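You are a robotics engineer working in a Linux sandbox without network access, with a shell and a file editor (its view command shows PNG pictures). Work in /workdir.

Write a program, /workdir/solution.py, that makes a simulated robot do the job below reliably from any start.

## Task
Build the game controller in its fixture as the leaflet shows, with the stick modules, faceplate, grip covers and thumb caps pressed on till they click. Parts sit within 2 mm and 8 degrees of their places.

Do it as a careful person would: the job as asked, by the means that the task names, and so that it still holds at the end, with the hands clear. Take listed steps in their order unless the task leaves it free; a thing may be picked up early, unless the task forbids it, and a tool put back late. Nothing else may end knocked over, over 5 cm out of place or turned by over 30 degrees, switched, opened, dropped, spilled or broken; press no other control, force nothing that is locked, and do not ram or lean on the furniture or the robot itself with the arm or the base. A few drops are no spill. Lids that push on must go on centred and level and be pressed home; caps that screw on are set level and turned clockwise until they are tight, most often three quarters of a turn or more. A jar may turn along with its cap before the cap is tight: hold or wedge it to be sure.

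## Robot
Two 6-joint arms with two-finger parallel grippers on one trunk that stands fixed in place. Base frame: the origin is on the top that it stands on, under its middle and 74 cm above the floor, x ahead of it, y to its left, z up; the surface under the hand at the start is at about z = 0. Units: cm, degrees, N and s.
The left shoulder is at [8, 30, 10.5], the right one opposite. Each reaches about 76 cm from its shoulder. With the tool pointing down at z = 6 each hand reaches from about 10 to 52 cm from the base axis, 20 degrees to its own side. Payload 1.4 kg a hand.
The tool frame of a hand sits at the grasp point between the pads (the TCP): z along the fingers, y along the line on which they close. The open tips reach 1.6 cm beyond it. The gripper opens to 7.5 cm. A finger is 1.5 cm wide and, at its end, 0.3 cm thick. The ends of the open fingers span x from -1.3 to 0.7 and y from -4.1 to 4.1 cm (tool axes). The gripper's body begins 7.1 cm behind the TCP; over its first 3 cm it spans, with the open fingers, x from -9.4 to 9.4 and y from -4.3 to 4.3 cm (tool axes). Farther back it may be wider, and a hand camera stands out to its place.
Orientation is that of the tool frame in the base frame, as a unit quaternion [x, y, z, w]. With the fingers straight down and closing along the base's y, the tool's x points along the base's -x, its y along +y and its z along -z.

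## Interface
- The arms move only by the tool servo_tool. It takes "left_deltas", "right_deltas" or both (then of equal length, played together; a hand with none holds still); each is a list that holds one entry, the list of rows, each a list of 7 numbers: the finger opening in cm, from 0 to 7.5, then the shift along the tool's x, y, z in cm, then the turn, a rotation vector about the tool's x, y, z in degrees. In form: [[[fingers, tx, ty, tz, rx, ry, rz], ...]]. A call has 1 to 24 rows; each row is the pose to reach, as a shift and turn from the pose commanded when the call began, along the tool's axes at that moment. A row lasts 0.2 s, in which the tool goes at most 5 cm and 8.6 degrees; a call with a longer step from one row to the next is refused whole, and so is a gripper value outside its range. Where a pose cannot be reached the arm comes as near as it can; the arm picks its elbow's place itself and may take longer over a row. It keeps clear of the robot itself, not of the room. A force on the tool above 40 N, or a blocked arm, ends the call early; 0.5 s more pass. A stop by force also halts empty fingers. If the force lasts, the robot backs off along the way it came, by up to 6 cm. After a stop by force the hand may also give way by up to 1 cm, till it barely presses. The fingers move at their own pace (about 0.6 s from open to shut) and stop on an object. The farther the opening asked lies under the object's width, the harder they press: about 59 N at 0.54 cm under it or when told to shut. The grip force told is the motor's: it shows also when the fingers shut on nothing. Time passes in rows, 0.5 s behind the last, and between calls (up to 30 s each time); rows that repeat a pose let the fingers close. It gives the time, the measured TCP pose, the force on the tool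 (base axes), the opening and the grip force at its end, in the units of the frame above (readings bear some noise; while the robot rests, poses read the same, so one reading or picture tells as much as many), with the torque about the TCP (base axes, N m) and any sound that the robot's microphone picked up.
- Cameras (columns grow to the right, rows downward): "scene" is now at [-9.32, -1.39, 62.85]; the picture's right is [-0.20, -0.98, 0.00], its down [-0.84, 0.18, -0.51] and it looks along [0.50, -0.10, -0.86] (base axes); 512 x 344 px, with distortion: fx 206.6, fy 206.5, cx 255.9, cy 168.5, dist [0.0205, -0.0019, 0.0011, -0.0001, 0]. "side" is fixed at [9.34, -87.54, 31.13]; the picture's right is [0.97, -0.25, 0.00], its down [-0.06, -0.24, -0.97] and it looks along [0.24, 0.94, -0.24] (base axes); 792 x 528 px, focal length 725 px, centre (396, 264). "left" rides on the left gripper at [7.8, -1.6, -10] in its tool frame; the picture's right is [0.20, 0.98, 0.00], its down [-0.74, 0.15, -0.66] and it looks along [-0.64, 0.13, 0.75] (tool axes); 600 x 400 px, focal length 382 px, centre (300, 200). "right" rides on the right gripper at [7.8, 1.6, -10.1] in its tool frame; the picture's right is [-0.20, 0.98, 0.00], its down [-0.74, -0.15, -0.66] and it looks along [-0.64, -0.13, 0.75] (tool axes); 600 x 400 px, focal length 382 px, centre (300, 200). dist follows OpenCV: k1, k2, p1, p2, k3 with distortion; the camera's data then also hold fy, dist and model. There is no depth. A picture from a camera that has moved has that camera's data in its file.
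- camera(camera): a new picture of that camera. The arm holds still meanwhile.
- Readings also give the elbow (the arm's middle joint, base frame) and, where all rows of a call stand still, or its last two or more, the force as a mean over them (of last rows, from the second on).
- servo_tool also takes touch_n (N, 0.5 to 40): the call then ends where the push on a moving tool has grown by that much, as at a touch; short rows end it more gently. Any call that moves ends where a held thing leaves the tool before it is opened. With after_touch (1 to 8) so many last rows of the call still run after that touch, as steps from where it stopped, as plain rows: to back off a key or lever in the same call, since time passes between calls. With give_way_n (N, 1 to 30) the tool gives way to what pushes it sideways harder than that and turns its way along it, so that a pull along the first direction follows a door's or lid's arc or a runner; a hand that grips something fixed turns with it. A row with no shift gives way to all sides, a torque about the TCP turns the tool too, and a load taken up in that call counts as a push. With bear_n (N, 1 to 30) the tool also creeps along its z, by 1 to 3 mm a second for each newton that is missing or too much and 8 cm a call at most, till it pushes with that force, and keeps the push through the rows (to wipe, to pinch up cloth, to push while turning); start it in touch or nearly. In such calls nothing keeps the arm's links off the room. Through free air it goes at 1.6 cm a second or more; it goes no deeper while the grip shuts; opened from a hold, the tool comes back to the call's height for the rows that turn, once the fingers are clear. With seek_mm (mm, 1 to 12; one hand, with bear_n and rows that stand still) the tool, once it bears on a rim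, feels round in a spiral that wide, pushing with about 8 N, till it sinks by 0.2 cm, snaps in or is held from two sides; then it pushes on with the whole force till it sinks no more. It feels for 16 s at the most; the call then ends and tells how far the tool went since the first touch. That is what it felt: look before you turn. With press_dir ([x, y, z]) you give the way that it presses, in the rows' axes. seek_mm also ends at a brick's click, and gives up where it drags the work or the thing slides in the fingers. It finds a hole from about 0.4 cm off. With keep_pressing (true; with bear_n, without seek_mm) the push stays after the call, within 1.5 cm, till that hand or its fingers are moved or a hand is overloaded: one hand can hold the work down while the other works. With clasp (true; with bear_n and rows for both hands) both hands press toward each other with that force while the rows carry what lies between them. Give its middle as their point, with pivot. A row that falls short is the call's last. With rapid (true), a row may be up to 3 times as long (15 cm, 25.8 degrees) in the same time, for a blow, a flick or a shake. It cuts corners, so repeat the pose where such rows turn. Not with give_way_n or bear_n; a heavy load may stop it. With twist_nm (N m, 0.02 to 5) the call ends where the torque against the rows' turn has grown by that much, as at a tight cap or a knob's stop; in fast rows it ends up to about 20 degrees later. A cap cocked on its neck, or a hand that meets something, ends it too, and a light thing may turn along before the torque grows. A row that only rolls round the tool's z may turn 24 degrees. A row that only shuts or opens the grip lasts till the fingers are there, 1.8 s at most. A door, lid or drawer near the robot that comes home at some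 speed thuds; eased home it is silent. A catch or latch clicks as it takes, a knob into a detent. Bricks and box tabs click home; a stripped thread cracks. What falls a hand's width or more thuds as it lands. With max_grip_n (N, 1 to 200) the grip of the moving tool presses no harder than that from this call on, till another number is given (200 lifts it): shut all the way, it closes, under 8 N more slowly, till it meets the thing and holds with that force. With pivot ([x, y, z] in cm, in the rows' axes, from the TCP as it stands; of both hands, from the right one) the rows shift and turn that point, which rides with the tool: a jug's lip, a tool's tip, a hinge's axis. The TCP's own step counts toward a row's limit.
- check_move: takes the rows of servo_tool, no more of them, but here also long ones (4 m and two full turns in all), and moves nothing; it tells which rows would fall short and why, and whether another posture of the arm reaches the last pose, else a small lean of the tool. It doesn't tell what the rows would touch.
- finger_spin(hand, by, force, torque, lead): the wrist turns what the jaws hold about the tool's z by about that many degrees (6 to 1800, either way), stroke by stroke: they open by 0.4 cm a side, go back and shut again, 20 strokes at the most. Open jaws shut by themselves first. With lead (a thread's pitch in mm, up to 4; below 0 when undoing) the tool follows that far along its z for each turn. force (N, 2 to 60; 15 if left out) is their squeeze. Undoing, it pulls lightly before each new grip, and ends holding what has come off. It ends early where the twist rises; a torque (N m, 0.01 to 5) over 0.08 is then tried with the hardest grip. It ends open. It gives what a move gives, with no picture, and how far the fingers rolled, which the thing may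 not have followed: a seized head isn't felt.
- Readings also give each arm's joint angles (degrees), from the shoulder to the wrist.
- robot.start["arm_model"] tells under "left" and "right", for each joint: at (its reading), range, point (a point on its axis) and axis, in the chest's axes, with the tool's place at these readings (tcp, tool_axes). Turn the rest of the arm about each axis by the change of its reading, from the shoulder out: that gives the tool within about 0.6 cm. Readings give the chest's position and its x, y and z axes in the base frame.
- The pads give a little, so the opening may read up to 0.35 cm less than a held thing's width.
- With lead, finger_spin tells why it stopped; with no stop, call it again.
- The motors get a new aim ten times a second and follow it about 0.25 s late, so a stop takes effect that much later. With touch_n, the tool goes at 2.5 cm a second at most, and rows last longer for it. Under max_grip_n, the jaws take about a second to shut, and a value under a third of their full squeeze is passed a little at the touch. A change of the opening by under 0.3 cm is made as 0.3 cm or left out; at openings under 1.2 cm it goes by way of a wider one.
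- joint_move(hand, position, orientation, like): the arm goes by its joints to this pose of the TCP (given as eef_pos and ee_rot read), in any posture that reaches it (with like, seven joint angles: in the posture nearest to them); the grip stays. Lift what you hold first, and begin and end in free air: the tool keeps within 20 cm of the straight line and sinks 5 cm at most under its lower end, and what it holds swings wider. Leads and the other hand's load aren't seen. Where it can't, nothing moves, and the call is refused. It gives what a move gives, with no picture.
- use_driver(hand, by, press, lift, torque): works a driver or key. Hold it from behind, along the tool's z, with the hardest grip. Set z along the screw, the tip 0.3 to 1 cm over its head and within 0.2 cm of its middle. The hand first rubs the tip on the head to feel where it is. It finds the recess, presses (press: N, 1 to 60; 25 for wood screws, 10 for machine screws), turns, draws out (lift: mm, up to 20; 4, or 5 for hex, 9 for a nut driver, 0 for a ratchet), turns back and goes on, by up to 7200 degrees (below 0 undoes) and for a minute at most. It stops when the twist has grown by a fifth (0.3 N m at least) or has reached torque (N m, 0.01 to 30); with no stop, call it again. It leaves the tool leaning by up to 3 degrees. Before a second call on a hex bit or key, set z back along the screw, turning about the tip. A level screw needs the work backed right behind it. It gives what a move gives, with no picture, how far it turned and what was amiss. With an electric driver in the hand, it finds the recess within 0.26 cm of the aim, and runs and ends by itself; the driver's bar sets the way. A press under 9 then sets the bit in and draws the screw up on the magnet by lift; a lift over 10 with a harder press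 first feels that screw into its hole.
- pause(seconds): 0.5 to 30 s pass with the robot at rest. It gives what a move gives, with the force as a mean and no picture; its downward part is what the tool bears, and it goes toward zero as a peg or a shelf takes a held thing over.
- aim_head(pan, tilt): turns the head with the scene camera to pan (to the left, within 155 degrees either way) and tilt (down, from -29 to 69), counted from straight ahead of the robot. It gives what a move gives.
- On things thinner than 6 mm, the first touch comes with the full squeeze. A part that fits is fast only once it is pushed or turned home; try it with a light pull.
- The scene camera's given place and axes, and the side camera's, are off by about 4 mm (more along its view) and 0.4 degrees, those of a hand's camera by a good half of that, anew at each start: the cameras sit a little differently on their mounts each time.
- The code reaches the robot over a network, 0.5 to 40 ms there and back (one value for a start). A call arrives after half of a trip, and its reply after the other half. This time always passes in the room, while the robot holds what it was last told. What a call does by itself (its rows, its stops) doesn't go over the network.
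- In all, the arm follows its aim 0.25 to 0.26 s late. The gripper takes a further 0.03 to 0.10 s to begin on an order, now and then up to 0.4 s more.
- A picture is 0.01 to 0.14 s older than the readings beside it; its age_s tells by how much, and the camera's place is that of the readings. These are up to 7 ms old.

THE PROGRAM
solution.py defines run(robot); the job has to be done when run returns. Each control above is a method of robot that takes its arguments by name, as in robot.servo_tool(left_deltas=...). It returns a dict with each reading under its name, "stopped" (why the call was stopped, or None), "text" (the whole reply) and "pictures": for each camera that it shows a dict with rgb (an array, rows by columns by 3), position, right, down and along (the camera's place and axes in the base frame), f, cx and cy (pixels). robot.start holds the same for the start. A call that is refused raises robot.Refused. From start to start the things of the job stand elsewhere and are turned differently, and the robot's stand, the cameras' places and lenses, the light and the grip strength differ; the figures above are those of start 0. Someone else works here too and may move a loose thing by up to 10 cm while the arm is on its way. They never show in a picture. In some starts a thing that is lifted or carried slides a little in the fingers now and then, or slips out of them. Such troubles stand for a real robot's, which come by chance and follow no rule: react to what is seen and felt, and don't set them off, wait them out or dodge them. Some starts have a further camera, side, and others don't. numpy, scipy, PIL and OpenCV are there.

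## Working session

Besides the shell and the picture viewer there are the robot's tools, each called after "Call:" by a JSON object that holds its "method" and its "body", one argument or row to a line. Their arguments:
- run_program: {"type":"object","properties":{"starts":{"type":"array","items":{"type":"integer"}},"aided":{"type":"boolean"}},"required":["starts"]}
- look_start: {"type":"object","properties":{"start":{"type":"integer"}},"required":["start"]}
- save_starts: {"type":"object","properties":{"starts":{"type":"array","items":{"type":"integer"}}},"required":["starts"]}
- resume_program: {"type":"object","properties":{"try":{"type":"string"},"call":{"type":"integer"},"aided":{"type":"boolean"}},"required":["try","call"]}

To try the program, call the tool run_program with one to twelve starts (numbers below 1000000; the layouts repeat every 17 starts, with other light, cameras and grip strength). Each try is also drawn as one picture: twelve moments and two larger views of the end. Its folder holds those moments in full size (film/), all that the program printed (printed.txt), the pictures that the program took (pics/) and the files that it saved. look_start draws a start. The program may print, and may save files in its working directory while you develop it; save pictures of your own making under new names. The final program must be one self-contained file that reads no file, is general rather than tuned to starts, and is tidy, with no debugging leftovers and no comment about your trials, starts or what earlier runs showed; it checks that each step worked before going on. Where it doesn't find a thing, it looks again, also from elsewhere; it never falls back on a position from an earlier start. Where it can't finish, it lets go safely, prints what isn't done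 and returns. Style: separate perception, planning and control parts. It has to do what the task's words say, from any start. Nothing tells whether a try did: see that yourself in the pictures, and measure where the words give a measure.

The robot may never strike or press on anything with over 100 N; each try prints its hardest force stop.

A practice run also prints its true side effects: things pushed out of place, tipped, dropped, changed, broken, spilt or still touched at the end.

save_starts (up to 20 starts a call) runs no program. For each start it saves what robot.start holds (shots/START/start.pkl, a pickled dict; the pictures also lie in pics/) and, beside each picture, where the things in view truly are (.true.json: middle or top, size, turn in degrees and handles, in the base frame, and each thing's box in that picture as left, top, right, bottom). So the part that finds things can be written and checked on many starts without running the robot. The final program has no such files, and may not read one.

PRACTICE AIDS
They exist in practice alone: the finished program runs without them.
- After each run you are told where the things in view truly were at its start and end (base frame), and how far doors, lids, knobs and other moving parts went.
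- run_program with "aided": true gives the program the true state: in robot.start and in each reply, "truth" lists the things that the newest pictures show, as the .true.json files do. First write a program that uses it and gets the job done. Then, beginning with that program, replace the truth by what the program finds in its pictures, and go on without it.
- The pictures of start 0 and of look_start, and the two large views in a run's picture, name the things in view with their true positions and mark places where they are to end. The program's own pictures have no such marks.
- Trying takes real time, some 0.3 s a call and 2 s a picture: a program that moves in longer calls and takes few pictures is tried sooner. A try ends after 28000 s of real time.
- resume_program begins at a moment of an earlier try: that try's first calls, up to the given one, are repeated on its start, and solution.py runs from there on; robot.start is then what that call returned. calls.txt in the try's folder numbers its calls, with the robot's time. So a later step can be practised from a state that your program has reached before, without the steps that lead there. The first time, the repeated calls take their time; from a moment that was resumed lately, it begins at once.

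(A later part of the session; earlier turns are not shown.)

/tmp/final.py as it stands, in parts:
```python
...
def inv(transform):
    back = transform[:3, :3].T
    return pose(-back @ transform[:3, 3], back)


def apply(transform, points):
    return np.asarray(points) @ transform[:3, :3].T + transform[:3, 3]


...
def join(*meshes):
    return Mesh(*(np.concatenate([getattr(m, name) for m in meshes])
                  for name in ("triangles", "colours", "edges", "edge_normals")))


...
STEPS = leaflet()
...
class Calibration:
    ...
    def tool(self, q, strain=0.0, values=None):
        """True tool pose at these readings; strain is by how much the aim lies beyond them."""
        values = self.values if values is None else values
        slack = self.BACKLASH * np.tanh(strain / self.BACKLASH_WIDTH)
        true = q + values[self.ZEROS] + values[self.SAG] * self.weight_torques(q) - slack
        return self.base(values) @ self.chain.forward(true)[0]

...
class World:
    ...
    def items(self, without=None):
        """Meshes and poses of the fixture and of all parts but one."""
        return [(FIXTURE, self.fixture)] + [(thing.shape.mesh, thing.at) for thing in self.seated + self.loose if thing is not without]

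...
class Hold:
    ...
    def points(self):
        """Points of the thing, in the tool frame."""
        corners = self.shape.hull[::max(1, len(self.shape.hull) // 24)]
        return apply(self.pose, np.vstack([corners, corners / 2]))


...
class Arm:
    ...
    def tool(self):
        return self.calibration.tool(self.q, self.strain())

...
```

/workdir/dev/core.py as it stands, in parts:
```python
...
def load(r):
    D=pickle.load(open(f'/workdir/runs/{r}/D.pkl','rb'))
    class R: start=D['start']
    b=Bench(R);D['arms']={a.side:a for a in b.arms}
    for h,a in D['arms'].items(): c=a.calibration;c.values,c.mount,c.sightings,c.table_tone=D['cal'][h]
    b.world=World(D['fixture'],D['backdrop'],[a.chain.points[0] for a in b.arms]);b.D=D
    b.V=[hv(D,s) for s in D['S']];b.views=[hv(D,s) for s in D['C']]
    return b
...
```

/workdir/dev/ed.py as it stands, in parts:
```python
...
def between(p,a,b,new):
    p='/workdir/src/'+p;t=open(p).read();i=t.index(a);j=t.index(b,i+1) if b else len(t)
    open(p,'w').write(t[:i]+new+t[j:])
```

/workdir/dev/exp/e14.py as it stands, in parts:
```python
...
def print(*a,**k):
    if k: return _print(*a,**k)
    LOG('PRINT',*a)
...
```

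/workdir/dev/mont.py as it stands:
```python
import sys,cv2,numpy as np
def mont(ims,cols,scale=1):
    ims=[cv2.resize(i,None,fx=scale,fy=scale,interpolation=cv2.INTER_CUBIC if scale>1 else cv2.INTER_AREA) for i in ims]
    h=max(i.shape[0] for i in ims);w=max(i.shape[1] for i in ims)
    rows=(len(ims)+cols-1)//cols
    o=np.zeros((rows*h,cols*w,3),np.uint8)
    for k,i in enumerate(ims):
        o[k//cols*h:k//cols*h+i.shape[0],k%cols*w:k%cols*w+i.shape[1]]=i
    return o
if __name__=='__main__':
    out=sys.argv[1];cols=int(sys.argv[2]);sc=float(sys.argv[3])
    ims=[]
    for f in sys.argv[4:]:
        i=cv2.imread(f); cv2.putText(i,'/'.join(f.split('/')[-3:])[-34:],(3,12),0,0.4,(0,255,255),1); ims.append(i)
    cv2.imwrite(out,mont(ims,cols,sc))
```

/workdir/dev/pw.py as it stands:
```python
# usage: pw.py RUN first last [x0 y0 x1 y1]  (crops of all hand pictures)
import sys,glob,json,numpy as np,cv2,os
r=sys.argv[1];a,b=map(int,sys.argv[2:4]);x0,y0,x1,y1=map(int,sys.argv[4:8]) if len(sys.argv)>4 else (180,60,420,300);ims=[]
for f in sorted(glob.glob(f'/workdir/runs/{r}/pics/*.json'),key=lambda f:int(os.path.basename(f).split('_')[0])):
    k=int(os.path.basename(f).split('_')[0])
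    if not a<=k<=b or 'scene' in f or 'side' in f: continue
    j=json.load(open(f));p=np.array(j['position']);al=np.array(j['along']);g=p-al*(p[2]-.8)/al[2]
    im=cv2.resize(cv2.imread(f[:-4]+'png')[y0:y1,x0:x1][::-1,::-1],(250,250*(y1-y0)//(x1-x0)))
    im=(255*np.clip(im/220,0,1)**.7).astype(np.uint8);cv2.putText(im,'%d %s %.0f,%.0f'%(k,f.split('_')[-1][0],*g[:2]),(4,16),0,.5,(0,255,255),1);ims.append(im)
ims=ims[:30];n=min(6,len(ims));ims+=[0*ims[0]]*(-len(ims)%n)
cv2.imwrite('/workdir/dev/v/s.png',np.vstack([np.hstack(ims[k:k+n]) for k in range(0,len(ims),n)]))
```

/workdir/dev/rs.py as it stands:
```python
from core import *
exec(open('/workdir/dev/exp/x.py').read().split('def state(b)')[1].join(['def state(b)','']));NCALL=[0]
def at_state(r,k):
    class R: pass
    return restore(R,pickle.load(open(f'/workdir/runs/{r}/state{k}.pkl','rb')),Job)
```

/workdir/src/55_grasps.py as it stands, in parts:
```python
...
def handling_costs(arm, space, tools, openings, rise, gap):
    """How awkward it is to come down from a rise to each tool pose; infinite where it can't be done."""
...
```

View /workdir/dev/v/s.png

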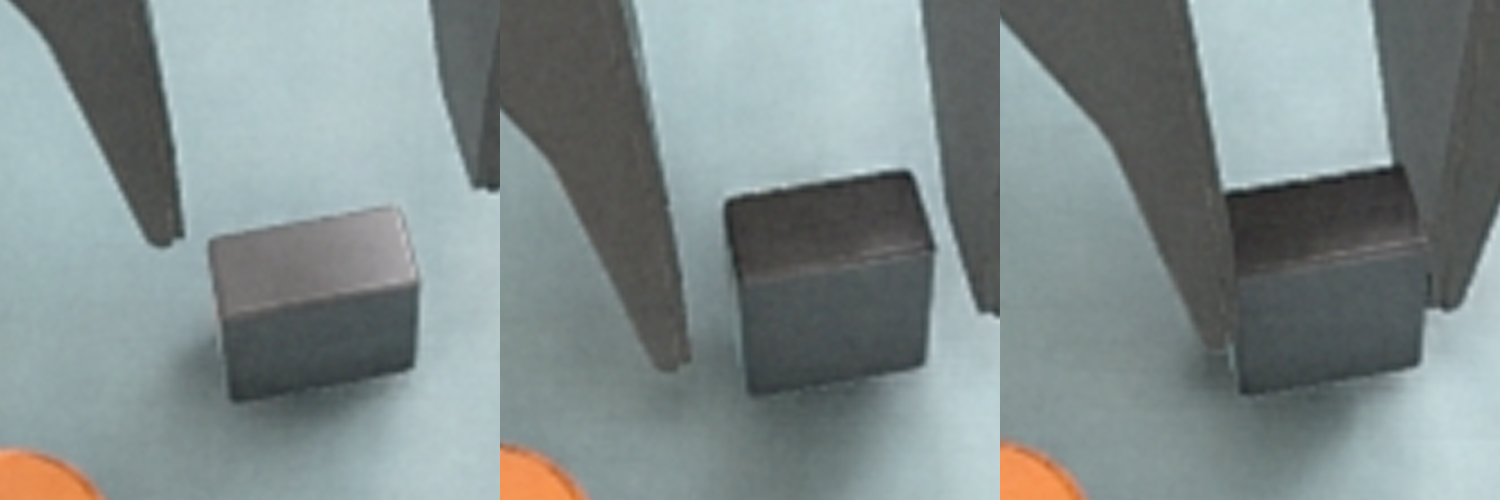

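```bash
cd /workdir; sed -n '/^def pick_costs/,/^class Planner/p' src/55_grasps.py; sed -n '/def aims_along/,$p' src/60_arm.py
```

```text
def pick_costs(arm, space, places, grasps):
    """Costs, by place and grasp, of taking a part there, and the openings with which to come down."""
    tools = places[:, None] @ grasps.tools
    wide = handling_costs(arm, space, tools, grasps.widths + 1.2, 3.0, 0.12)
    narrow, blocked = np.full(wide.shape, np.inf), np.isinf(wide)
    widths = np.broadcast_to(grasps.widths, wide.shape)
    narrow[blocked] = handling_costs(arm, space, tools[blocked], widths[blocked] + 0.5, 3.0, 0.12) + 3
    return np.minimum(wide, narrow), widths + np.where(blocked, 0.5, 1.2)


def seat_costs(arm, space, seats, step, grasps):
    """Costs, by seat and grasp, of bringing a part into it, or at least into what guides it."""
    def down_to(height):
        return handling_costs(arm, space, (flat(z=height) @ seats)[:, None] @ grasps.tools, grasps.widths + 0.5, step.entry + 2.0, 0.08)

    if step.clicks or step.entry - 0.3 < step.release:
        return down_to(step.release)
    return np.minimum(down_to(step.release), down_to(step.entry - 0.3) + 2.0)


def free_spots(heights, shape, arms, count):
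    """Flat, empty places on the table or a tray, as handy to both arms as there are."""
    coarse = heights.reshape(CELLS[0] // 5, 5, CELLS[1] // 5, 5).max((1, 3))
    room = disc(int((shape.size / 2 + 2.0) / COARSE))
    free = (cv2.dilate(coarse, room) - cv2.erode(coarse, room) < 0.05) & (coarse < TRAY_FLOOR + 0.05) & (GROUND[..., 0] > 15)
    reach = np.max([np.abs(np.linalg.norm(GROUND[..., :2] - arm.chain.points[0, :2], axis=-1) - 30) for arm in arms], 0)
    found = peaks(np.where(free, -reach, -np.inf), count, 8)
    return [GROUND[row, column] + (0, 0, coarse[row, column]) for column, row in found if free[row, column]]


class Move:
    """An arm's grasp of a thing in its place, and the thing's next pose: in its seat, or else on a detour."""

    def __init__(self, cost, arm, place, grasp, opening, goal, detour):
        self.cost, self.arm, self.place, self.grasp, self.opening = cost, arm, place, grasp, opening
        self.goal, self.detour, self.tool = goal, detour, place @ grasp.tools


class Planner:
    def aims_along(self, waypoints, speed, smooth=False):
        """Aims that go through joint waypoints, leading each joint by its friction, and end unstrained."""
        stops, aims, sense = np.vstack([self.q, waypoints]), [], np.zeros(6)
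        for leg in [stops] if smooth else zip(stops, stops[1:]):
            def at(shares):
                return np.transpose([np.interp(shares, np.linspace(0, 1, len(leg)), joint) for joint in np.transpose(leg)])

            tools = self.chain.forward(at(np.linspace(0, 1, 7)))[0]
            length, turning = np.linalg.norm(np.reshape([*map(offset_between, tools, tools[1:])], (-1, 2, 3)), axis=2).sum(0)
            share = np.linspace(0, 1, int(1.3 * max(length, turning / 3.2, np.abs(leg[-1] - leg[0]).max() / 2.5) / speed) + 3)
            path = at(share - 0.6 * np.sin(2 * np.pi * share) / (2 * np.pi))
            for before, after in zip(path, path[1:]):
                sense = np.clip(sense + (after - before) / 0.15, -1, 1)
                aims.append(after + self.bias + self.DRAG * sense)
        return np.array(aims + aims[-1:] * 2 + [stops[-1] + self.bias])

    def follow(self, waypoints, speed=4.0, smooth=False):
        self.send(self.aims_along(waypoints, speed, smooth))

    def would_miss(self, waypoints, then=()):
        """Which of 24 aims, along these waypoints and then at some more, the robot says it would not reach."""
        aims = self.aims_along(waypoints, 2.0)
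        aims = np.vstack([aims[np.linspace(0, len(aims) - 2, 25 - len(then)).astype(int)[1:]], *then])
        try:
            return short_rows(self.robot.check_move(**{self.side + "_deltas": [self.rows(aims)]}))
        except self.robot.Refused:
            return []

    def hindrance(self, tool):
        """How many of eight nudges the robot would cut short at a pose, to keep the hand off its body. Infinite if it can't get there."""
        above, there = self.calibration.joints(np.array([flat(z=3.0) @ tool, tool]))[0]
        pulls = [q + self.BREAKAWAY * (0, up, out, out, 0, 0) for q in (above, there) for up, out in product((-1, 1), repeat=2)]
        missed = self.would_miss([np.r_[above[0], self.park[1:5], above[5]], above], [above, there] + pulls)
        return np.inf if {15, 16} & set(missed) else sum(row > 16 for row in missed)

    def nudge(self, change):
        """Small joint steps, made by a short pull beyond each joint's breakaway."""
        before, sense, moving = self.q, np.sign(change), change != 0
        way = (sense > 0).astype(int), np.arange(6)
        pull = sense * self.breakaway[way] + change / self.YIELD
        self.send([before + self.bias + pull, before + self.bias + change])
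        missing = np.clip((change - (self.q - before)) * sense / self.YIELD, -0.3, 0.3)
        self.breakaway[way] += np.where(moving, 0.35 * missing, 0)
        self.breakaway = np.clip(self.breakaway, 0.4 * self.BREAKAWAY, 2.2 * self.BREAKAWAY)

    def set_fingers(self, opening, **options):
        self.opening, self.lost = min(opening, OPEN), False
        self.send([self.aim], **options)

    def jacobian(self, point):
        """True shift of a point that rides with the tool, and turn, for a degree of each joint."""
        moved = self.calibration.tool(self.q + 0.1 * np.eye(6)) @ inv(self.calibration.tool(self.q))
        return np.vstack([(carried(moved, point[None])[:, 0] - point).T, rotvec(moved[:, :3, :3]).T]) / 0.1

    def shift_to(self, tool, speed=2.0):
        """Goes straight to a tool pose nearby, or as near as the joints allow."""
        start = self.calibration.tool(self.q)
        count = 1 + int(np.linalg.norm(tool[:3, 3] - start[:3, 3]) / 2)
        tools = [start @ step_of(twist_of(inv(start) @ tool) * (k + 1) / count) for k in range(count)]
        self.follow([self.calibration.nearest_joints(tool) for tool in tools], speed, smooth=True)

    def rise(self, height, speed=1.0):
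        self.shift_to(flat(z=height) @ self.calibration.tool(self.q), speed)

    def trim(self, carried_pose, goal, tolerance, above=0.0, tries=4):
        """Nudges the fewest joints till a pose in the tool frame is at its goal, or a dip above it. Says if it was."""
        for attempt in range(tries):
            at = self.tool() @ carried_pose
            jacobian = self.jacobian(at[:3, 3])
            along_dip = np.eye(6) - np.outer(jacobian[:, 1] / jacobian[2, 1] * (1, 1, 0, 1, 1, 1), np.eye(6)[2]) * (above > 0)
            error = (along_dip @ offset_between(at, goal) + (0, 0, above, 0, 0, 0)) / tolerance
            jacobian = along_dip @ jacobian / np.array(tolerance)[:, None]
            LOG('trim', np.round(error, 1))  #D
            if error @ error < 1.5:
                return attempt == 0
            options = []
            for chosen in list(product((0, 1), repeat=6))[1:]:
                part = jacobian * chosen
                change = np.linalg.solve(part.T @ part + 0.5 * np.eye(6), part.T @ error)
                options.append((np.sum((part @ change - error) ** 2) + np.sum((part * self.SCATTER) ** 2), change))
            change = min(options, key=lambda option: option[0])[1]
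            self.nudge(change / max(1.0, np.abs(change).max() / 1.5))
        return False

    def dip(self, point, depth):
        """Lowers a point by the shoulder alone, while the other joints stick. Returns how far it sank."""
        before, rate = self.q[1], -self.jacobian(point)[2, 1]
        aim = self.aim.copy()
        aim[1] = before + self.bias[1] + max(self.DRAG[1] + depth / rate, self.breakaway[1, 1] + 0.2)
        self.send([aim] * 2)
        aim[1] = self.q[1] + self.bias[1]
        self.send([aim])
        return (self.q[1] - before) * rate

    def press(self, point, forces):
        """Pushes a point straight down, harder and harder till something clicks. Says if it did."""
        lead = -self.jacobian(point)[2] / DEG / 100 / self.STIFFNESS
        base, clicks = self.q + self.bias + (0, self.DRAG[1], 0, 0, 0, 0), self.clicks
        for last, force in zip((0, *forces), forces):
            self.send([base + lead * newtons for newtons in (*np.linspace(last, force, 4)[1:], force)])
            LOG('press', force, self.force)  #D
            if self.clicks > clicks:
                break
        self.send([self.aim + share * (self.q + self.bias - self.aim) for share in (0.4, 0.8, 1.0)])
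        return self.clicks > clicks
```

```bash
cd /workdir/dev; cat > _a.py <<'E'
from core import *
import re
rows=[];W={}
for d in sorted(glob.glob('/workdir/runs/04[026]_*')+glob.glob('/workdir/runs/037_*')):
    r=os.path.basename(d)
    try: b=load(r)
    except Exception as e: print(r,e);continue
    D=b.D;sh={s.shape.name:s.shape for s in STEPS};calls=[s['call'] for s in D['shots']]
    for h in D['holds']:
        if h['kind']!='grip': continue
        i=calls.index(h['call']);s1,s2,s3=D['shots'][i-2:i+1];c=D['arms'][s2['side']].calibration
        t1,t2,t3=(c.tool(s['q'],s['strain']) for s in(s1,s2,s3));m=apply(h['at'],sh[h['shape']].middle)
        y1,y2,y3=(apply(inv(t),m)[1] for t in(t1,t2,t3))
        rows.append((r,h['call'],h['shape'],(s2['width']-h['width'])/2,y2-y3,np.hypot(*(t2[:2,3]-c.chain.points[0,:2]))));W.setdefault((h['shape'].split()[-1] if 'button' not in h['shape'] else h['shape'].split()[-2],round(h['width'],2)),[]).append(s3['width']-h['width'])
A=np.array([r[3:] for r in rows]);print(len(A),'clear pct',np.percentile(A[:,0],[0,2,5,10,25,50]),'|dy| pct',np.percentile(abs(A[:,1]),[50,75,90,95,99,100]))
for r in sorted(rows,key=lambda r:r[3]-abs(r[4]))[:12]: print(r[:3],np.round(r[3:],2))
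for lo,hi in((0,12),(12,18),(18,25),(25,35),(35,70)):
    k=(A[:,2]>lo)&(A[:,2]<=hi);print(lo,hi,k.sum(),np.percentile(abs(A[k,1]),[50,90,100]) if k.any() else '')
for k,v in W.items():
    if len(v)>2: print(k,len(v),np.percentile(v,[0,10,50,90,100]))
E
python3 _a.py
```

```text
379 clear pct [0.275 0.568 0.575 0.58  0.59  0.6  ] |dy| pct [0.074 0.137 0.194 0.234 0.357 0.559]
('037_start84', 1018, 'centre button') [ 0.28 -0.26 11.99]
('046_start1020', 347, 'shoulder button') [ 0.6   0.56 49.99]
('042_start3', 1372, 'red face button') [ 0.6  -0.47 50.47]
('037_start69', 915, 'left grip cover') [ 0.61  0.46 20.47]
('040_start90', 525, 'circuit board') [ 0.58 -0.36 51.62]
('042_start3', 1325, 'red face button') [ 0.3   0.05 45.55]
('042_start3', 1144, 'green face button') [ 0.6  -0.36 52.39]
('037_start102', 702, 'purple stick module') [ 0.61  0.34 21.24]
('042_start6', 2153, 'purple thumb cap') [ 0.59 -0.32 16.76]
('046_start1020', 296, 'battery pack') [ 0.6  -0.32 42.14]
('040_start87', 425, 'circuit board') [ 0.58 -0.3  51.12]
('037_start70', 592, 'shoulder button') [ 0.58  0.3  14.72]
0 12 8 [0.046 0.13  0.26 ]
12 18 33 [0.131 0.215 0.318]
18 25 50 [0.084 0.18  0.463]
25 35 102 [0.075 0.179 0.312]
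35 70 186 [0.07  0.192 0.559]
('motor', 1.6) 37 [-0.11 -0.1  -0.08 -0.06 -0.06]
('pack', 4.6) 22 [-0.12 -0.11 -0.09 -0.08 -0.06]
('shoulder', 1.33) 47 [-0.08 -0.07 -0.06 -0.05 -0.05]
('board', 4.33) 16 [-0.09  -0.085 -0.07  -0.05  -0.05 ]
('module', 1.88) 11 [-0.08 -0.08 -0.07 -0.06 -0.05]
('cover', 3.75) 32 [-0.08 -0.06 -0.05 -0.05 -0.04]
('cover', 3.2) 6 [-0.16  -0.145 -0.115 -0.005  0.04 ]
('faceplate', 5.67) 18 [-0.05 -0.02 -0.01  0.    0.  ]
('face', 1.07) 68 [-0.16 -0.11 -0.1  -0.08 -0.08]
('centre', 0.84) 12 [-0.05  -0.049 -0.03  -0.021  0.   ]
('pad', 2.54) 14 [-2.54  -0.054 -0.04  -0.03  -0.02 ]
('cap', 1.77) 32 [-0.83  -0.34  -0.19  -0.141 -0.07 ]
('shoulder', 2.42) 8 [-0.12  -0.12  -0.12  -0.107 -0.1  ]
('module', 1.58) 26 [-0.08  -0.07  -0.06  -0.045  0.42 ]
('motor', 2.09) 9 [-0.09 -0.09 -0.07 -0.07 -0.07]
('centre', 1.74) 14 [-0.04  -0.037 -0.02  -0.013  0.   ]
```

```bash
cd /workdir/dev; cat > /tmp/e.py <<'E'
from ed import *
between('55_grasps.py','    wide = handling_costs(arm, space, tools, grasps.widths + 1.2','def seat_costs',
'''    costs, openings = np.full((2,) + tools.shape[:2], np.inf)
    for play, handicap in ((1.2, 0), (0.85, 3), (0.5, 10)):
        blocked = np.isinf(costs)
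        openings = np.where(blocked, grasps.widths + play, openings)
        costs[blocked] = handling_costs(arm, space, tools[blocked], openings[blocked], 3.0, 0.12) + handicap
    return costs, openings


''')
E
cat ed.py; PYTHONPATH=. python3 /tmp/e.py; sed -n '/^def pick_costs/,/^def seat_costs/p' ../src/55_grasps.py; sed -n '/^class Planner/,$p' ../src/55_grasps.py; cat plans.py
```

```text
def sub(p,*pairs):
    p='/workdir/src/'+p;t=open(p).read()
    for a,b in zip(pairs[::2],pairs[1::2]):
        assert a in t,(p,a)
        t=t.replace(a,b)
    open(p,'w').write(t)
def between(p,a,b,new):
    p='/workdir/src/'+p;t=open(p).read();i=t.index(a);j=t.index(b,i+1) if b else len(t)
    open(p,'w').write(t[:i]+new+t[j:])
def pick_costs(arm, space, places, grasps):
    """Costs, by place and grasp, of taking a part there, and the openings with which to come down."""
    tools = places[:, None] @ grasps.tools
    costs, openings = np.full((2,) + tools.shape[:2], np.inf)
    for play, handicap in ((1.2, 0), (0.85, 3), (0.5, 10)):
        blocked = np.isinf(costs)
        openings = np.where(blocked, grasps.widths + play, openings)
        costs[blocked] = handling_costs(arm, space, tools[blocked], openings[blocked], 3.0, 0.12) + handicap
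    return costs, openings


def seat_costs(arm, space, seats, step, grasps):
class Planner:
    """Finds the best next move of a thing toward a step's seat."""

    DETOUR = 4.0

    def __init__(self, world, spaces, thing, step, handicaps, loosely):
        self.world, self.spaces, self.thing, self.shape, self.handicaps = world, spaces, thing, thing.shape, handicaps
        self.firm, self.seats = grasps_of(self.shape), world.fixture @ step.seat @ self.shape.turns
        self.grasps, self.places = (loose_grasps(thing), thing.at[None]) if loosely else (self.firm, levelled(thing) @ self.shape.turns)
        self.picks = {arm: pick_costs(arm, space, self.places, self.grasps) for arm, space in spaces.items()}
        self.seatings = {arm: seat_costs(arm, space, self.seats, step, self.firm) * 1.5 + self.firm.costs for arm, space in spaces.items()}

    def move_with(self, arm, onward, goals, detour):
        """The best move of an arm, given the costs after the pick by goal and grasp."""
        costs, openings = self.picks[arm]
        total = costs + onward.min(0) + self.handicaps(arm, self.grasps)
        turn, grasp = np.unravel_index(total.argmin(), total.shape)
        goal = goals[onward[:, grasp].argmin()]
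        return Move(total.min(), arm, self.places[turn], self.grasps[grasp], openings[turn, grasp], goal, detour)

    def handiest_arm(self):
        """The arm that will most likely take the thing."""
        def awkwardness(arm):
            direct = self.move_with(arm, self.seatings[arm], self.seats, False).cost
            reach = np.linalg.norm(self.thing.middle - arm.chain.points[0])
            return min(direct, self.picks[arm][0].min() + 2 * self.DETOUR, 100 + abs(reach - 35))

        return min(self.spaces, key=awkwardness)

    def rule_out(self, move):
        """Drops the picks that turn an arm's hand about as this move does."""
        tools = self.places[:, None] @ self.grasps.tools
        self.picks[move.arm][0][np.einsum("...ij,ij->...", tools[..., :3, :3], move.tool[:3, :3]) > 2.985] = np.inf

    def best(self):
        moves = [self.move_with(arm, onward, self.seats, False) for arm, onward in self.seatings.items() if not self.grasps.loose]
        if all(move.cost > 2 * self.DETOUR + 2 for move in moves) and len(self.grasps.costs):
            moves += self.detours()
        return min((move for move in moves if np.isfinite(move.cost)), key=lambda move: move.cost, default=None)

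    def raising_costs(self, places):
        """How awkward it would be to stand the thing up from each of these lying poses."""
        grasps = self.firm[self.firm.tools[:, 2, 2] < -0.1]
        costs = [pick_costs(arm, space, places, grasps)[0] + 30 * (1 + grasps.tools[:, 2, 2]) for arm, space in self.spaces.items()]
        return np.min(costs, (0, 2), initial=50.0) + self.DETOUR

    def detours(self):
        """Moves that put the thing down in a better place, upright if that can be done, else more upright."""
        spots = free_spots(self.world.heights(self.thing), self.shape, self.spaces, 5)
        places = np.array([flat(*spot, yaw) @ self.shape.rests[0] for spot in spots for yaw in range(0, 360, 30)]).reshape(-1, 4, 4)
        after = np.full(len(places), np.inf)
        for arm, seating in self.seatings.items():
            fit = np.isfinite(seating).any(0)
            costs = pick_costs(arm, self.spaces[arm], places, self.firm[fit])[0] + seating[:, fit].min(0)
            after = np.minimum(after, costs.min(1, initial=np.inf))
        if self.shape.round:
            after = np.repeat(after.reshape(-1, 12).min(1), 12)
        if np.isinf(after).all():
            return []
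        axes = np.array([(1, 0, 0), (-1, 0, 0), (0, 1, 0), (0, -1, 0)])
        for lean in range(0, max(int(tilt_of(self.thing.at)) - 35, 1), 10):
            leaning, onward, moves = [], [], []
            for axis in axes[:4 if lean else 1]:
                leaning.append(places @ self.shape.leaning(lean * axis))
                falls = lean > self.shape.tipping_angle(axis) - 6
                onward.append(lean / 3 + (self.raising_costs(places @ self.shape.leaning(90 * axis)) if falls else after))
            leaning, onward = np.concatenate(leaning), np.concatenate(onward)
            for arm, space in self.spaces.items():
                able = np.isfinite(self.picks[arm][0]).any(0)
                costs = np.full((len(leaning), len(able)), np.inf)
                costs[:, able] = handling_costs(arm, space, leaning[:, None] @ self.grasps.tools[able], self.grasps.widths[able] + 1.2, 3.0, 0.12)
                moves.append(self.move_with(arm, 0.5 * costs + onward[:, None] + self.grasps.costs + self.DETOUR, leaning, True))
            if any(np.isfinite(move.cost) for move in moves):
                return moves
        return []


def plan_push(spaces, point):
    """The arm and tool pose with which shut fingers best push a point down, and where they touch in the tool frame."""
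    turns = attitudes(range(0, 360, 15), range(-30, 41, 10))
    touches = np.array([(np.clip(-3 * turn[2, 0], -0.5, 0.5), 0, TIP) for turn in turns])
    tools = np.array([pose(point - turn @ touch, turn) for turn, touch in zip(turns, touches)])
    costs = {arm: handling_costs(arm, space, flat(z=0.4) @ tools, 0.0, 2.5, 0.1) + 8 * tools[:, 2, 0] ** 2 for arm, space in spaces.items()}
    arm = min(costs, key=lambda arm: costs[arm].min())
    best = costs[arm].argmin()
    return (arm, tools[best], touches[best]) if np.isfinite(costs[arm][best]) else None


def levelled(thing):
    """A thing's pose; a round one is spun about its own axis till its y is level."""
    if not thing.shape.round or tilt_of(thing.at) < 3:
        return thing.at
    return thing.at @ flat(yaw=np.arctan2(thing.at[2, 1], thing.at[2, 0]) / DEG)
from rs import *
from multiprocessing import Pool
def job(r):
    out=[]
    b=at_state(r,0);b.tried=[];w=b.world
    for k,st in enumerate(STEPS):
        th=next((t for t in w.loose if t.shape is st.shape),None)
        if th is None: out.append(np.nan);continue
        m=b.planner(th,st).best();out.append(np.inf if m is None else m.cost)
        w.loose.remove(th);th.at=w.fixture@st.seat;w.seated.append(th)
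    return r+' '+' '.join('%4.1f'%c for c in out)
if __name__=='__main__':
    R=[os.path.basename(d) for d in sorted(glob.glob('/workdir/runs/027*')+glob.glob('/workdir/runs/040*')+glob.glob('/workdir/runs/037*')) if os.path.exists(d+'/state0.pkl')]
    with Pool(2) as p:
        for o in p.imap(job,R): print(o,flush=True)
```

```bash
cd /workdir; sed -n '/===== 15/,/===== 16/p' runs/037_start84/log.txt | grep -v track | cut -c1-170 | head -50; grep -h "MOVE" runs/0{37,40,42}_*/log.txt | awk '{for(i=1;i<=NF;i++) if($i=="w"){w=$(i+1);o=$(i+2); if(o=="LOOSE")o=$(i+3); printf "%.1f\n", o-w}}' | sort | uniq -c
```

```text
974 ===== 15 centre button
980 inspect 0.81 [-0.03 -0.11 -0.  ] 0.1
982   >> right hand would fall short: row 16, 18, 20, 21, 22, 24 (row 16: the arm would meet the robot's body; short by 2.4 cm and 0.0 degrees; no clear posture reaches t
982 MOVE right 7.3 [ 17.17 -26.23   0.8 ] pitch 0 w 1.74 3.9 gap -0.2 inf 
984   >> right hand would fall short: row 22, 24 (row 22: the arm would meet the robot's body; short by 0.3 cm and 1.0 degrees; no clear posture reaches the last pose fro
984 MOVE right 7.3 [ 17.17 -26.23   0.8 ] pitch 0 w 1.74 2.3 gap 0.5 2 
986   >> right hand would fall short: row 20, 22, 24 (row 20: the arm would meet the robot's body; short by 0.5 cm and 1.0 degrees; no clear posture reaches the last pose
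986 MOVE right 7.5 [ 17.17 -26.23   0.8 ] pitch 0 w 1.74 3.9 gap -0.5 3 
988 MOVE right 7.5 [ 17.17 -26.23   0.8 ] pitch 0 w 1.74 2.3 gap 0.2 0 
990   >> right hand would fall short: row 13, 14, 15, 16, 18, 20, 21, 22, 23, 24 (row 13: the arm would meet the robot's body; short by 0.7 cm and 1.0 degrees; no clear p
990 MOVE right 9.2 [ 17.17 -26.23   0.8 ] pitch -10 w 0.84 3.0 gap -1.4 inf 
992   >> right hand would fall short: row 13, 14, 15, 16, 18, 20, 21, 22, 23, 24 (row 13: the arm would meet the robot's body; short by 0.7 cm and 1.0 degrees; no clear p
992 MOVE right 9.2 [ 17.17 -26.23   0.8 ] pitch -10 w 0.84 1.4 gap -1.4 inf 
994   >> right hand would fall short: row 16, 22, 24 (row 16: the arm would meet the robot's body; short by 0.4 cm and 0.0 degrees; no clear posture reaches the last pose
994 MOVE right 9.8 [ 17.17 -26.23   0.8 ] pitch -20 w 0.84 3.0 gap -0.1 inf 
996   >> right hand would fall short: row 16, 22, 24 (row 16: the arm would meet the robot's body; short by 0.4 cm and 0.0 degrees; no clear posture reaches the last pose
996 MOVE right 9.8 [ 17.17 -26.23   0.8 ] pitch -20 w 0.84 1.4 gap -0.1 inf 
998   >> right hand would fall short: row 16, 18, 20, 22, 24 (row 16: the arm would meet the robot's body; short by 1.7 cm and 0.0 degrees; no clear posture reaches the l
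998 MOVE right 9.9 [ 17.17 -26.23   0.8 ] pitch 10 w 1.74 3.9 gap -0.7 inf 
1000   >> right hand would fall short: row 22, 24 (row 22: the arm would meet the robot's body; short by 0.3 cm and 1.0 degrees; no clear posture reaches the last pose fr
1000 MOVE right 9.9 [ 17.17 -26.23   0.8 ] pitch 10 w 1.74 2.3 gap -0.0 2 
1002   >> right hand would fall short: row 16, 18, 20, 22, 24 (row 16: the arm would meet the robot's body; short by 1.1 cm and 0.0 degrees; no clear posture reaches the 
1002 MOVE right 10.2 [ 17.17 -26.23   0.8 ] pitch 10 w 1.74 3.9 gap -1.0 inf 
1004   >> right hand would fall short: row 22, 24 (row 22: the arm would meet the robot's body; short by 0.9 cm and 2.0 degrees; no clear posture reaches the last pose fr
1004 MOVE right 10.2 [ 17.17 -26.23   0.8 ] pitch 10 w 1.74 2.3 gap -0.3 2 
1008 follow 0.8 [ 0.02 -0.05 -2.22  0.18  0.47  0.2 ]
1009 trim [ 0.  -0.1 -0.5  0.1  0.2  0.1]
1011 follow 0.63 [-0.09 -0.32 -0.33 -0.72 -0.17 -0.16]
1011 trim [-1.2 -4.8 -4.7 -0.5 -0.1 -0.1]
1012 trim [-4.   2.5 -2.7  0.3  0.2  0.1]
1013 trim [-1.4  0.9 -1.6  0.2 -0.  -0.1]
1014 trim [ 1.4  0.3  1.2  0.2 -0.8 -0.2]
1015 trim [-2.3  0.1 -2.5  0.3  0.2 -0.2]
1016 trim [ 0.8 -0.1  0.5  0.2 -0.6 -0.2]
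1017 grip 1.7 1.74 28.1
1018 hold 0.66 [-0.01  0.01  0.01 -0.03 -0.68  0.11]
1024 trim [ 5.5  1.9 -1.4  0.5 -0.9 -0.1]
1025 trim [-2.6 -1.9 -1.3  0.2 -0.4 -0.4]
1026 trim [-2.3 -2.4 -0.   0.2 -0.4 -0.5]
1027 trim [ 4.  -0.2  0.5  0.3 -0.5 -0.7]
1029 trim [-2.9 -1.9  0.   0.3 -0.3 -0.2]
1030 trim [ 2.3 -0.9  0.6  0.3 -0.5 -0.3]
1031 trim [-1.3  1.3  0.5  0.6 -0.3  0.5]
1032 trim [-0.2 -0.5  0.4  0.4 -0.3  0.3]
1033 trim [-1.  -0.1  0.5  0.4 -0.3  0.3]
1034 trim [-0.1  0.2  0.4  0.4 -0.3 -0.2]
1035 trim [-0.6  0.2  0.4  0.4 -0.3 -0.1]
1042 LOWERED [ 0.03 -0.    0.41 -1.06  1.38  0.16] 1.25
1046 CHECK 0.89 0.95 [-0.01 -0.01  0.01  0.64 -0.83 -0.21] [0.89 0.84 0.35]
1046 ===== 16 direction pad
      1 0.5
    183 0.6
     25 1.5
     18 1.8
    524 2.2
```

```bash
cd /workdir; sed -n 1,75p src/50_space.py
```

```text
# =====================================================================================
# Planning, part 1: the room that the arms have
# =====================================================================================

DOWN = np.diag([-1.0, 1.0, -1.0])
PART_HEIGHT, OPEN = 2.0, 7.5


def finger_points():
    points = []
    for z in (TIP, 1.2, 0.8, 0.3, -0.3, -1.2, -2.2, -3.3, -5.2, -7.6):
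        back, front, inner, outer = (np.interp(z, FINGER_SECTIONS[:, 0], column) for column in FINGER_SECTIONS.T[1:])
        count = 2 + int((front - back) / (0.35 if z > -1 else 1.2))
        points += [(x, y, z) for x in np.linspace(back, front, count) for y in (inner, outer)]
    return np.array(points)


FINGER_POINTS = finger_points()
BODY_POINTS = np.array([(x, y, z) for z in (-7.1, -10.0, -13.0) for x in np.linspace(-9.4, 4.6, 6) for y in (-4.3, 0, 4.3)]
                       + [(x, y, z) for x, z in ((7.8, -8.5), (9.4, -10.0), (7.8, -11.6)) for y in (-3.0, 0, 3.0)])
HAND_BALLS = np.array([(x, y, -6.6, 1.1) for x in (-7, 0) for y in (-3.05, 3.05)] + [(0, 0, 0, 2.9), (-4.5, 0, -17, 3.6)])


def hand_points(opening):
    one = FINGER_POINTS + (0, opening / 2, 0)
    return np.vstack([one, one * (1, -1, 1)])


class Space:
    """One arm's room: the table's height map, grown by margins for fingers, hand and links, and the robot's body."""

    def __init__(self, arm, other, heights):
        coarse = heights.reshape(CELLS[0] // 5, 5, CELLS[1] // 5, 5).max((1, 3))
        self.close = cv2.dilate(heights, disc(2)), CELL
        self.near = cv2.dilate(coarse, disc(2)), COARSE
        self.far = cv2.dilate(coarse, disc(9)), COARSE
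        tool, joints, _ = other.chain.forward(other.park)
        spine = np.vstack([joints[0] * (1, 1, 0), joints[1:4], tool[:3, 3]])
        self.arm, self.capsules = arm, [(np.zeros(3), np.array([0, 0, TALL]), 2.0), *zip(spine, spine[1:], (5, 5, 5, 11))]

    @staticmethod
    def over(layer, points):
        """How far the lowest of each set of points is above a layer."""
        heights, size = layer
        return (points[..., 2] - heights[cells_of(points, size)]).min(-1)

    def gaps(self, q, tools, openings):
        """Roughly how far the arm keeps from the robot's body; far below zero if its bulk meets the things."""
        read, joints, axes = self.arm.chain.forward(q)
        motor = joints[..., 4:5, :] + 2.0 * self.arm.chain.motor_side * axes[..., 4:5, :]
        links = np.concatenate([joints[..., 2:, :], (joints[..., 1:3, :] + joints[..., 2:4, :]) / 2, motor], -2)
        balls = np.vstack([HAND_BALLS, np.r_[self.arm.calibration.mount[:3, 3] - (0.3, 0, 1), 2.1]])
        apart = np.multiply.outer(openings, np.r_[np.sign(HAND_BALLS[:, 1]), 0] / 2)
        hand = carried(read, balls[:, :3]) + apart[..., None] * read[..., None, :3, 1]
        base, shoulder, elbow = (joints[..., k:k + 1, :] for k in range(3))
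        gaps = [distances(hand, a, b) - radius - balls[:, 3] for a, b, radius in
                [(base * (1, 1, 0), shoulder, 4.6), (shoulder, elbow, 4.7)] + self.capsules]
        gaps += [distances(links, a, b) - radius - 4.0 for a, b, radius in self.capsules]
        true_links = links + (tools - read)[..., None, :3, 3]
        clear = (self.over(self.near, carried(tools, BODY_POINTS)) > 1.0) & (self.over(self.far, true_links) > 5.0)
        return np.where(clear, np.concatenate(gaps, -1).min(-1), -TALL)

    def is_free(self, q, opening=OPEN, load=(), margin=1.2):
        """Whether the arm, with the points of a load in its hand, has room to travel at these readings."""
        tools = self.arm.calibration.tool(q)
        points = carried(tools, np.vstack([hand_points(opening)[::3], *load]))
        room = np.minimum(self.over(self.near, points), points[..., 2].min(-1) - PART_HEIGHT)
        return (room > margin) & (self.gaps(q, tools, opening) > 2.5 * margin - 2)

    def routes(self, goal, load):
        """Ways to a goal through free air, as joint waypoints, the plainest first."""
        arm = self.arm

        def raised(q, height):
            lifted, reached = arm.calibration.joints(flat(z=height) @ arm.calibration.tool(q))
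```

```bash
cd /workdir/dev; grep -n "camera\|check_move" ../runs/047_start1021/calls.txt | awk -F'[: ]' '$2>255 && $2<345 {printf "%s ",$2}'; python3 pw.py 047_start1021 305 400 100 0 500 330
```

```text
257 259 269 272 274 275 277 279 281 284 290 292 294 296 300 303 306 311 315 316 318 320 321 323 325 327 331 338 340 343 
```

View /workdir/dev/v/s.png

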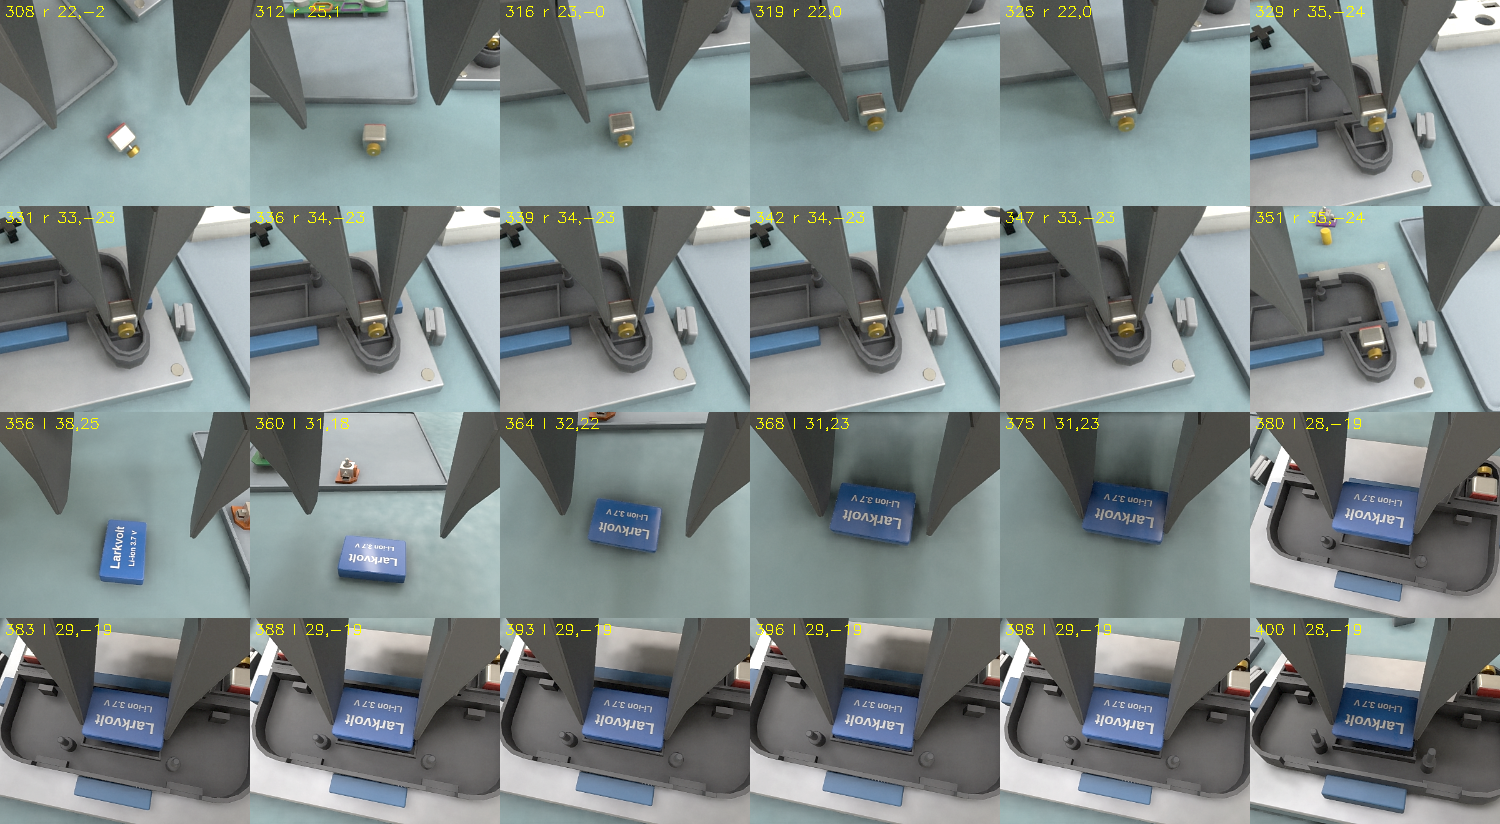

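```bash
cd /workdir/dev; python3 pw.py 047_start1021 398 470 100 0 500 330; python3 - <<'E'
import json,glob
for k in (393,396,398,400):
    j=json.load(open(glob.glob(f'/workdir/runs/047_start1021/pics/{k}_*.json')[0]));print(k,j['position'],j['along'])
E
```

```text
393 [34.69, -14.86, 17.91] [-0.3014, -0.222, -0.9273]
396 [34.69, -14.95, 17.47] [-0.3023, -0.2141, -0.9289]
398 [34.7, -14.93, 18.86] [-0.3037, -0.2116, -0.929]
400 [39.05, -14.83, 16.38] [-0.5794, -0.2274, -0.7827]
```

View /workdir/dev/v/s.png

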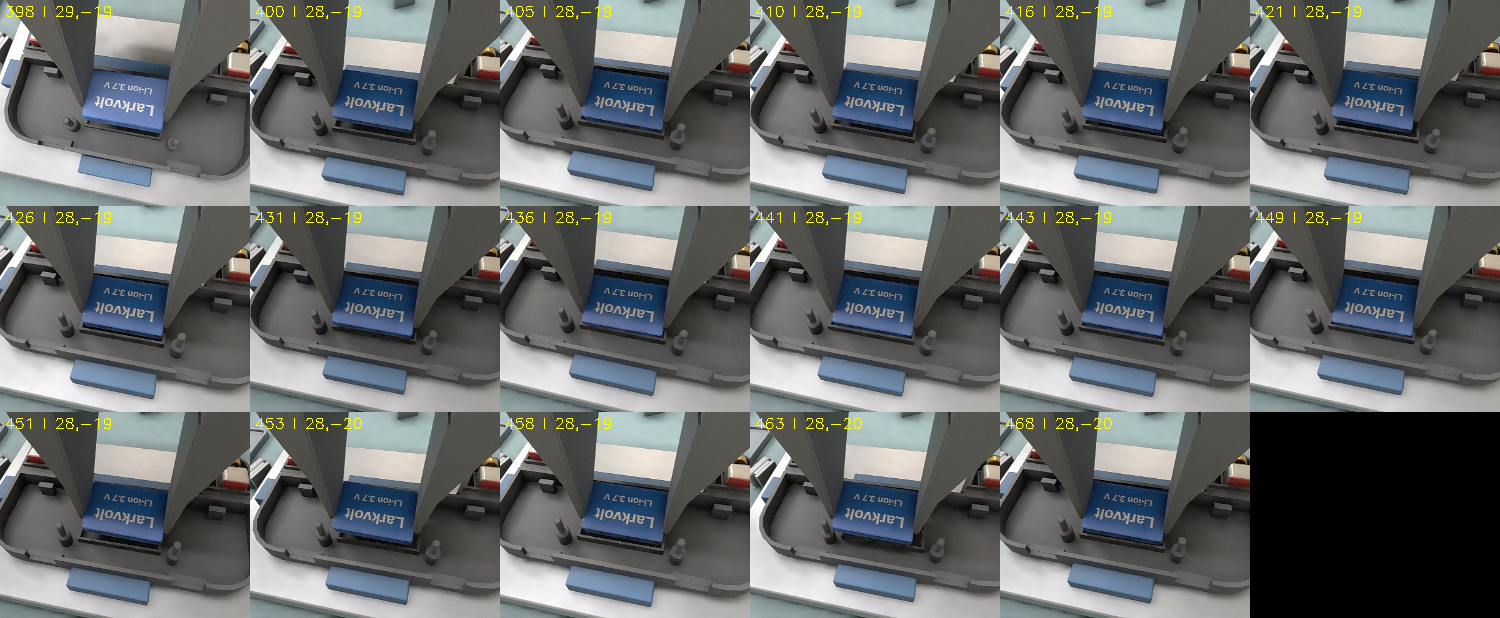

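```bash
cd /workdir/dev; ls ../runs/047_start1037/pics | grep json | sed 's/_.*//' | sort -n | awk '$1>170 && $1<520' | tr '\n' ' '; python3 pw.py 047_start1037 225 330 200 80 400 260
```

```text
171 174 181 184 187 192 195 198 201 205 208 211 216 220 224 228 234 237 243 247 256 262 264 268 273 276 281 283 286 290 292 299 301 303 307 309 317 319 321 323 330 332 334 339 345 347 354 359 375 378 383 387 391 396 398 403 406 411 416 419 424 428 439 444 446 451 453 460 463 465 470 474 481 483 485 490 497 499 502 507 509 514 519 
```

View /workdir/dev/v/s.png

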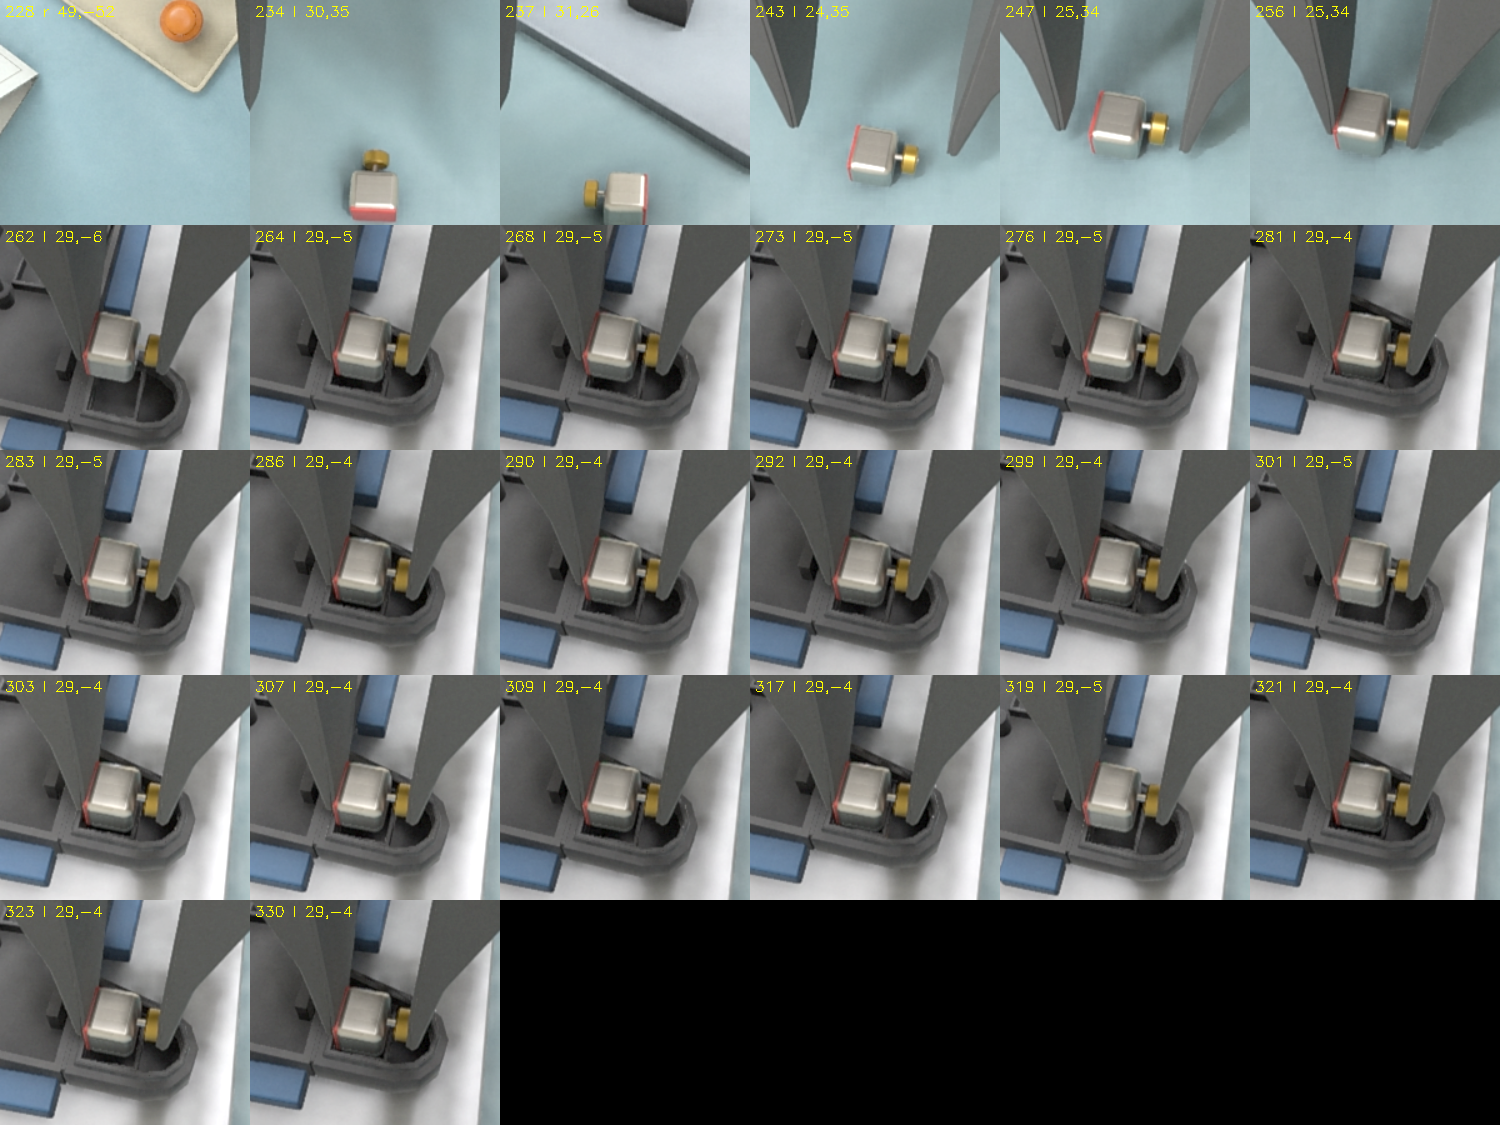

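```bash
cd /workdir; cat > /tmp/st.py <<'E'
import glob,re,collections,sys
R=collections.defaultdict(list);ex=[]
for f in sorted(glob.glob('/workdir/runs/0[34]*/log.txt')):
    if int(f.split('/')[-2][:3])<35: continue
    name=None;cur=None
    for l in open(f):
        t=l.split()
        if len(t)<2: continue
        if t[1]=='=====': name=t[-2] if t[-1]=='button' else t[-1]
        if t[1]=='grip': cur=[];R[(name,t[3])].append(cur);key=(f.split('/')[-2],t[0],name,t[3])
        if t[1]=='LOWERED' and cur is not None:
            cur.append(l)
            if name=='motor' and key[3]=='2.09': ex.append(key[0]+' '+l.strip())
for k,v in R.items():
    v=[len(c) for c in v if c]
    if v: print(k,len(v),dict(sorted(collections.Counter(v).items())))
print('\n'.join(ex))
E
python3 /tmp/st.py
```

```text
('pad', '2.54') 15 {1: 10, 2: 5}
('shoulder', '2.42') 6 {1: 4, 2: 2}
('shoulder', '1.33') 32 {1: 24, 2: 8}
('motor', '1.6') 31 {1: 29, 2: 1, 5: 1}
('pack', '4.6') 21 {1: 19, 5: 2}
('board', '4.33') 15 {1: 15}
('module', '1.88') 10 {1: 10}
('cover', '3.75') 25 {1: 25}
('cover', '3.2') 4 {1: 4}
('faceplate', '5.67') 14 {1: 13, 2: 1}
('face', '1.07') 57 {1: 46, 2: 9, 3: 1, 5: 1}
('centre', '0.84') 12 {1: 10, 2: 2}
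('cap', '1.77') 27 {1: 25, 2: 1, 3: 1}
('module', '1.58') 21 {1: 21}
('motor', '2.09') 8 {1: 8}
('centre', '1.74') 3 {1: 3}
('board', '0.8') 2 {1: 2}
037_start70 411 LOWERED [-0.04 -0.06  0.19 -0.75  1.48  0.28] 0.43
037_start71 225 LOWERED [-0.04  0.09  0.11  1.18  1.77  0.49] 0.43
040_start76 226 LOWERED [-0.07  0.02  0.1   0.37  2.87 -0.16] 0.43 0.15
042_start21 232 LOWERED [-0.07  0.01  0.16  0.51  2.62  0.51] 0.43 0.12
042_start3 270 LOWERED [-0.07  0.02  0.03  0.42  2.71  0.2 ] 0.43 0.1
042_start6 239 LOWERED [-0.02  0.07  0.19  1.04  0.85 -0.84] 0.43 0.16
042_start6 284 LOWERED [-0.03  0.01  0.06  0.95  0.93 -0.55] 0.43 0.14
046_start1020 222 LOWERED [-0.04  0.03  0.24  1.37  0.22 -0.41] 0.43 0.04
```

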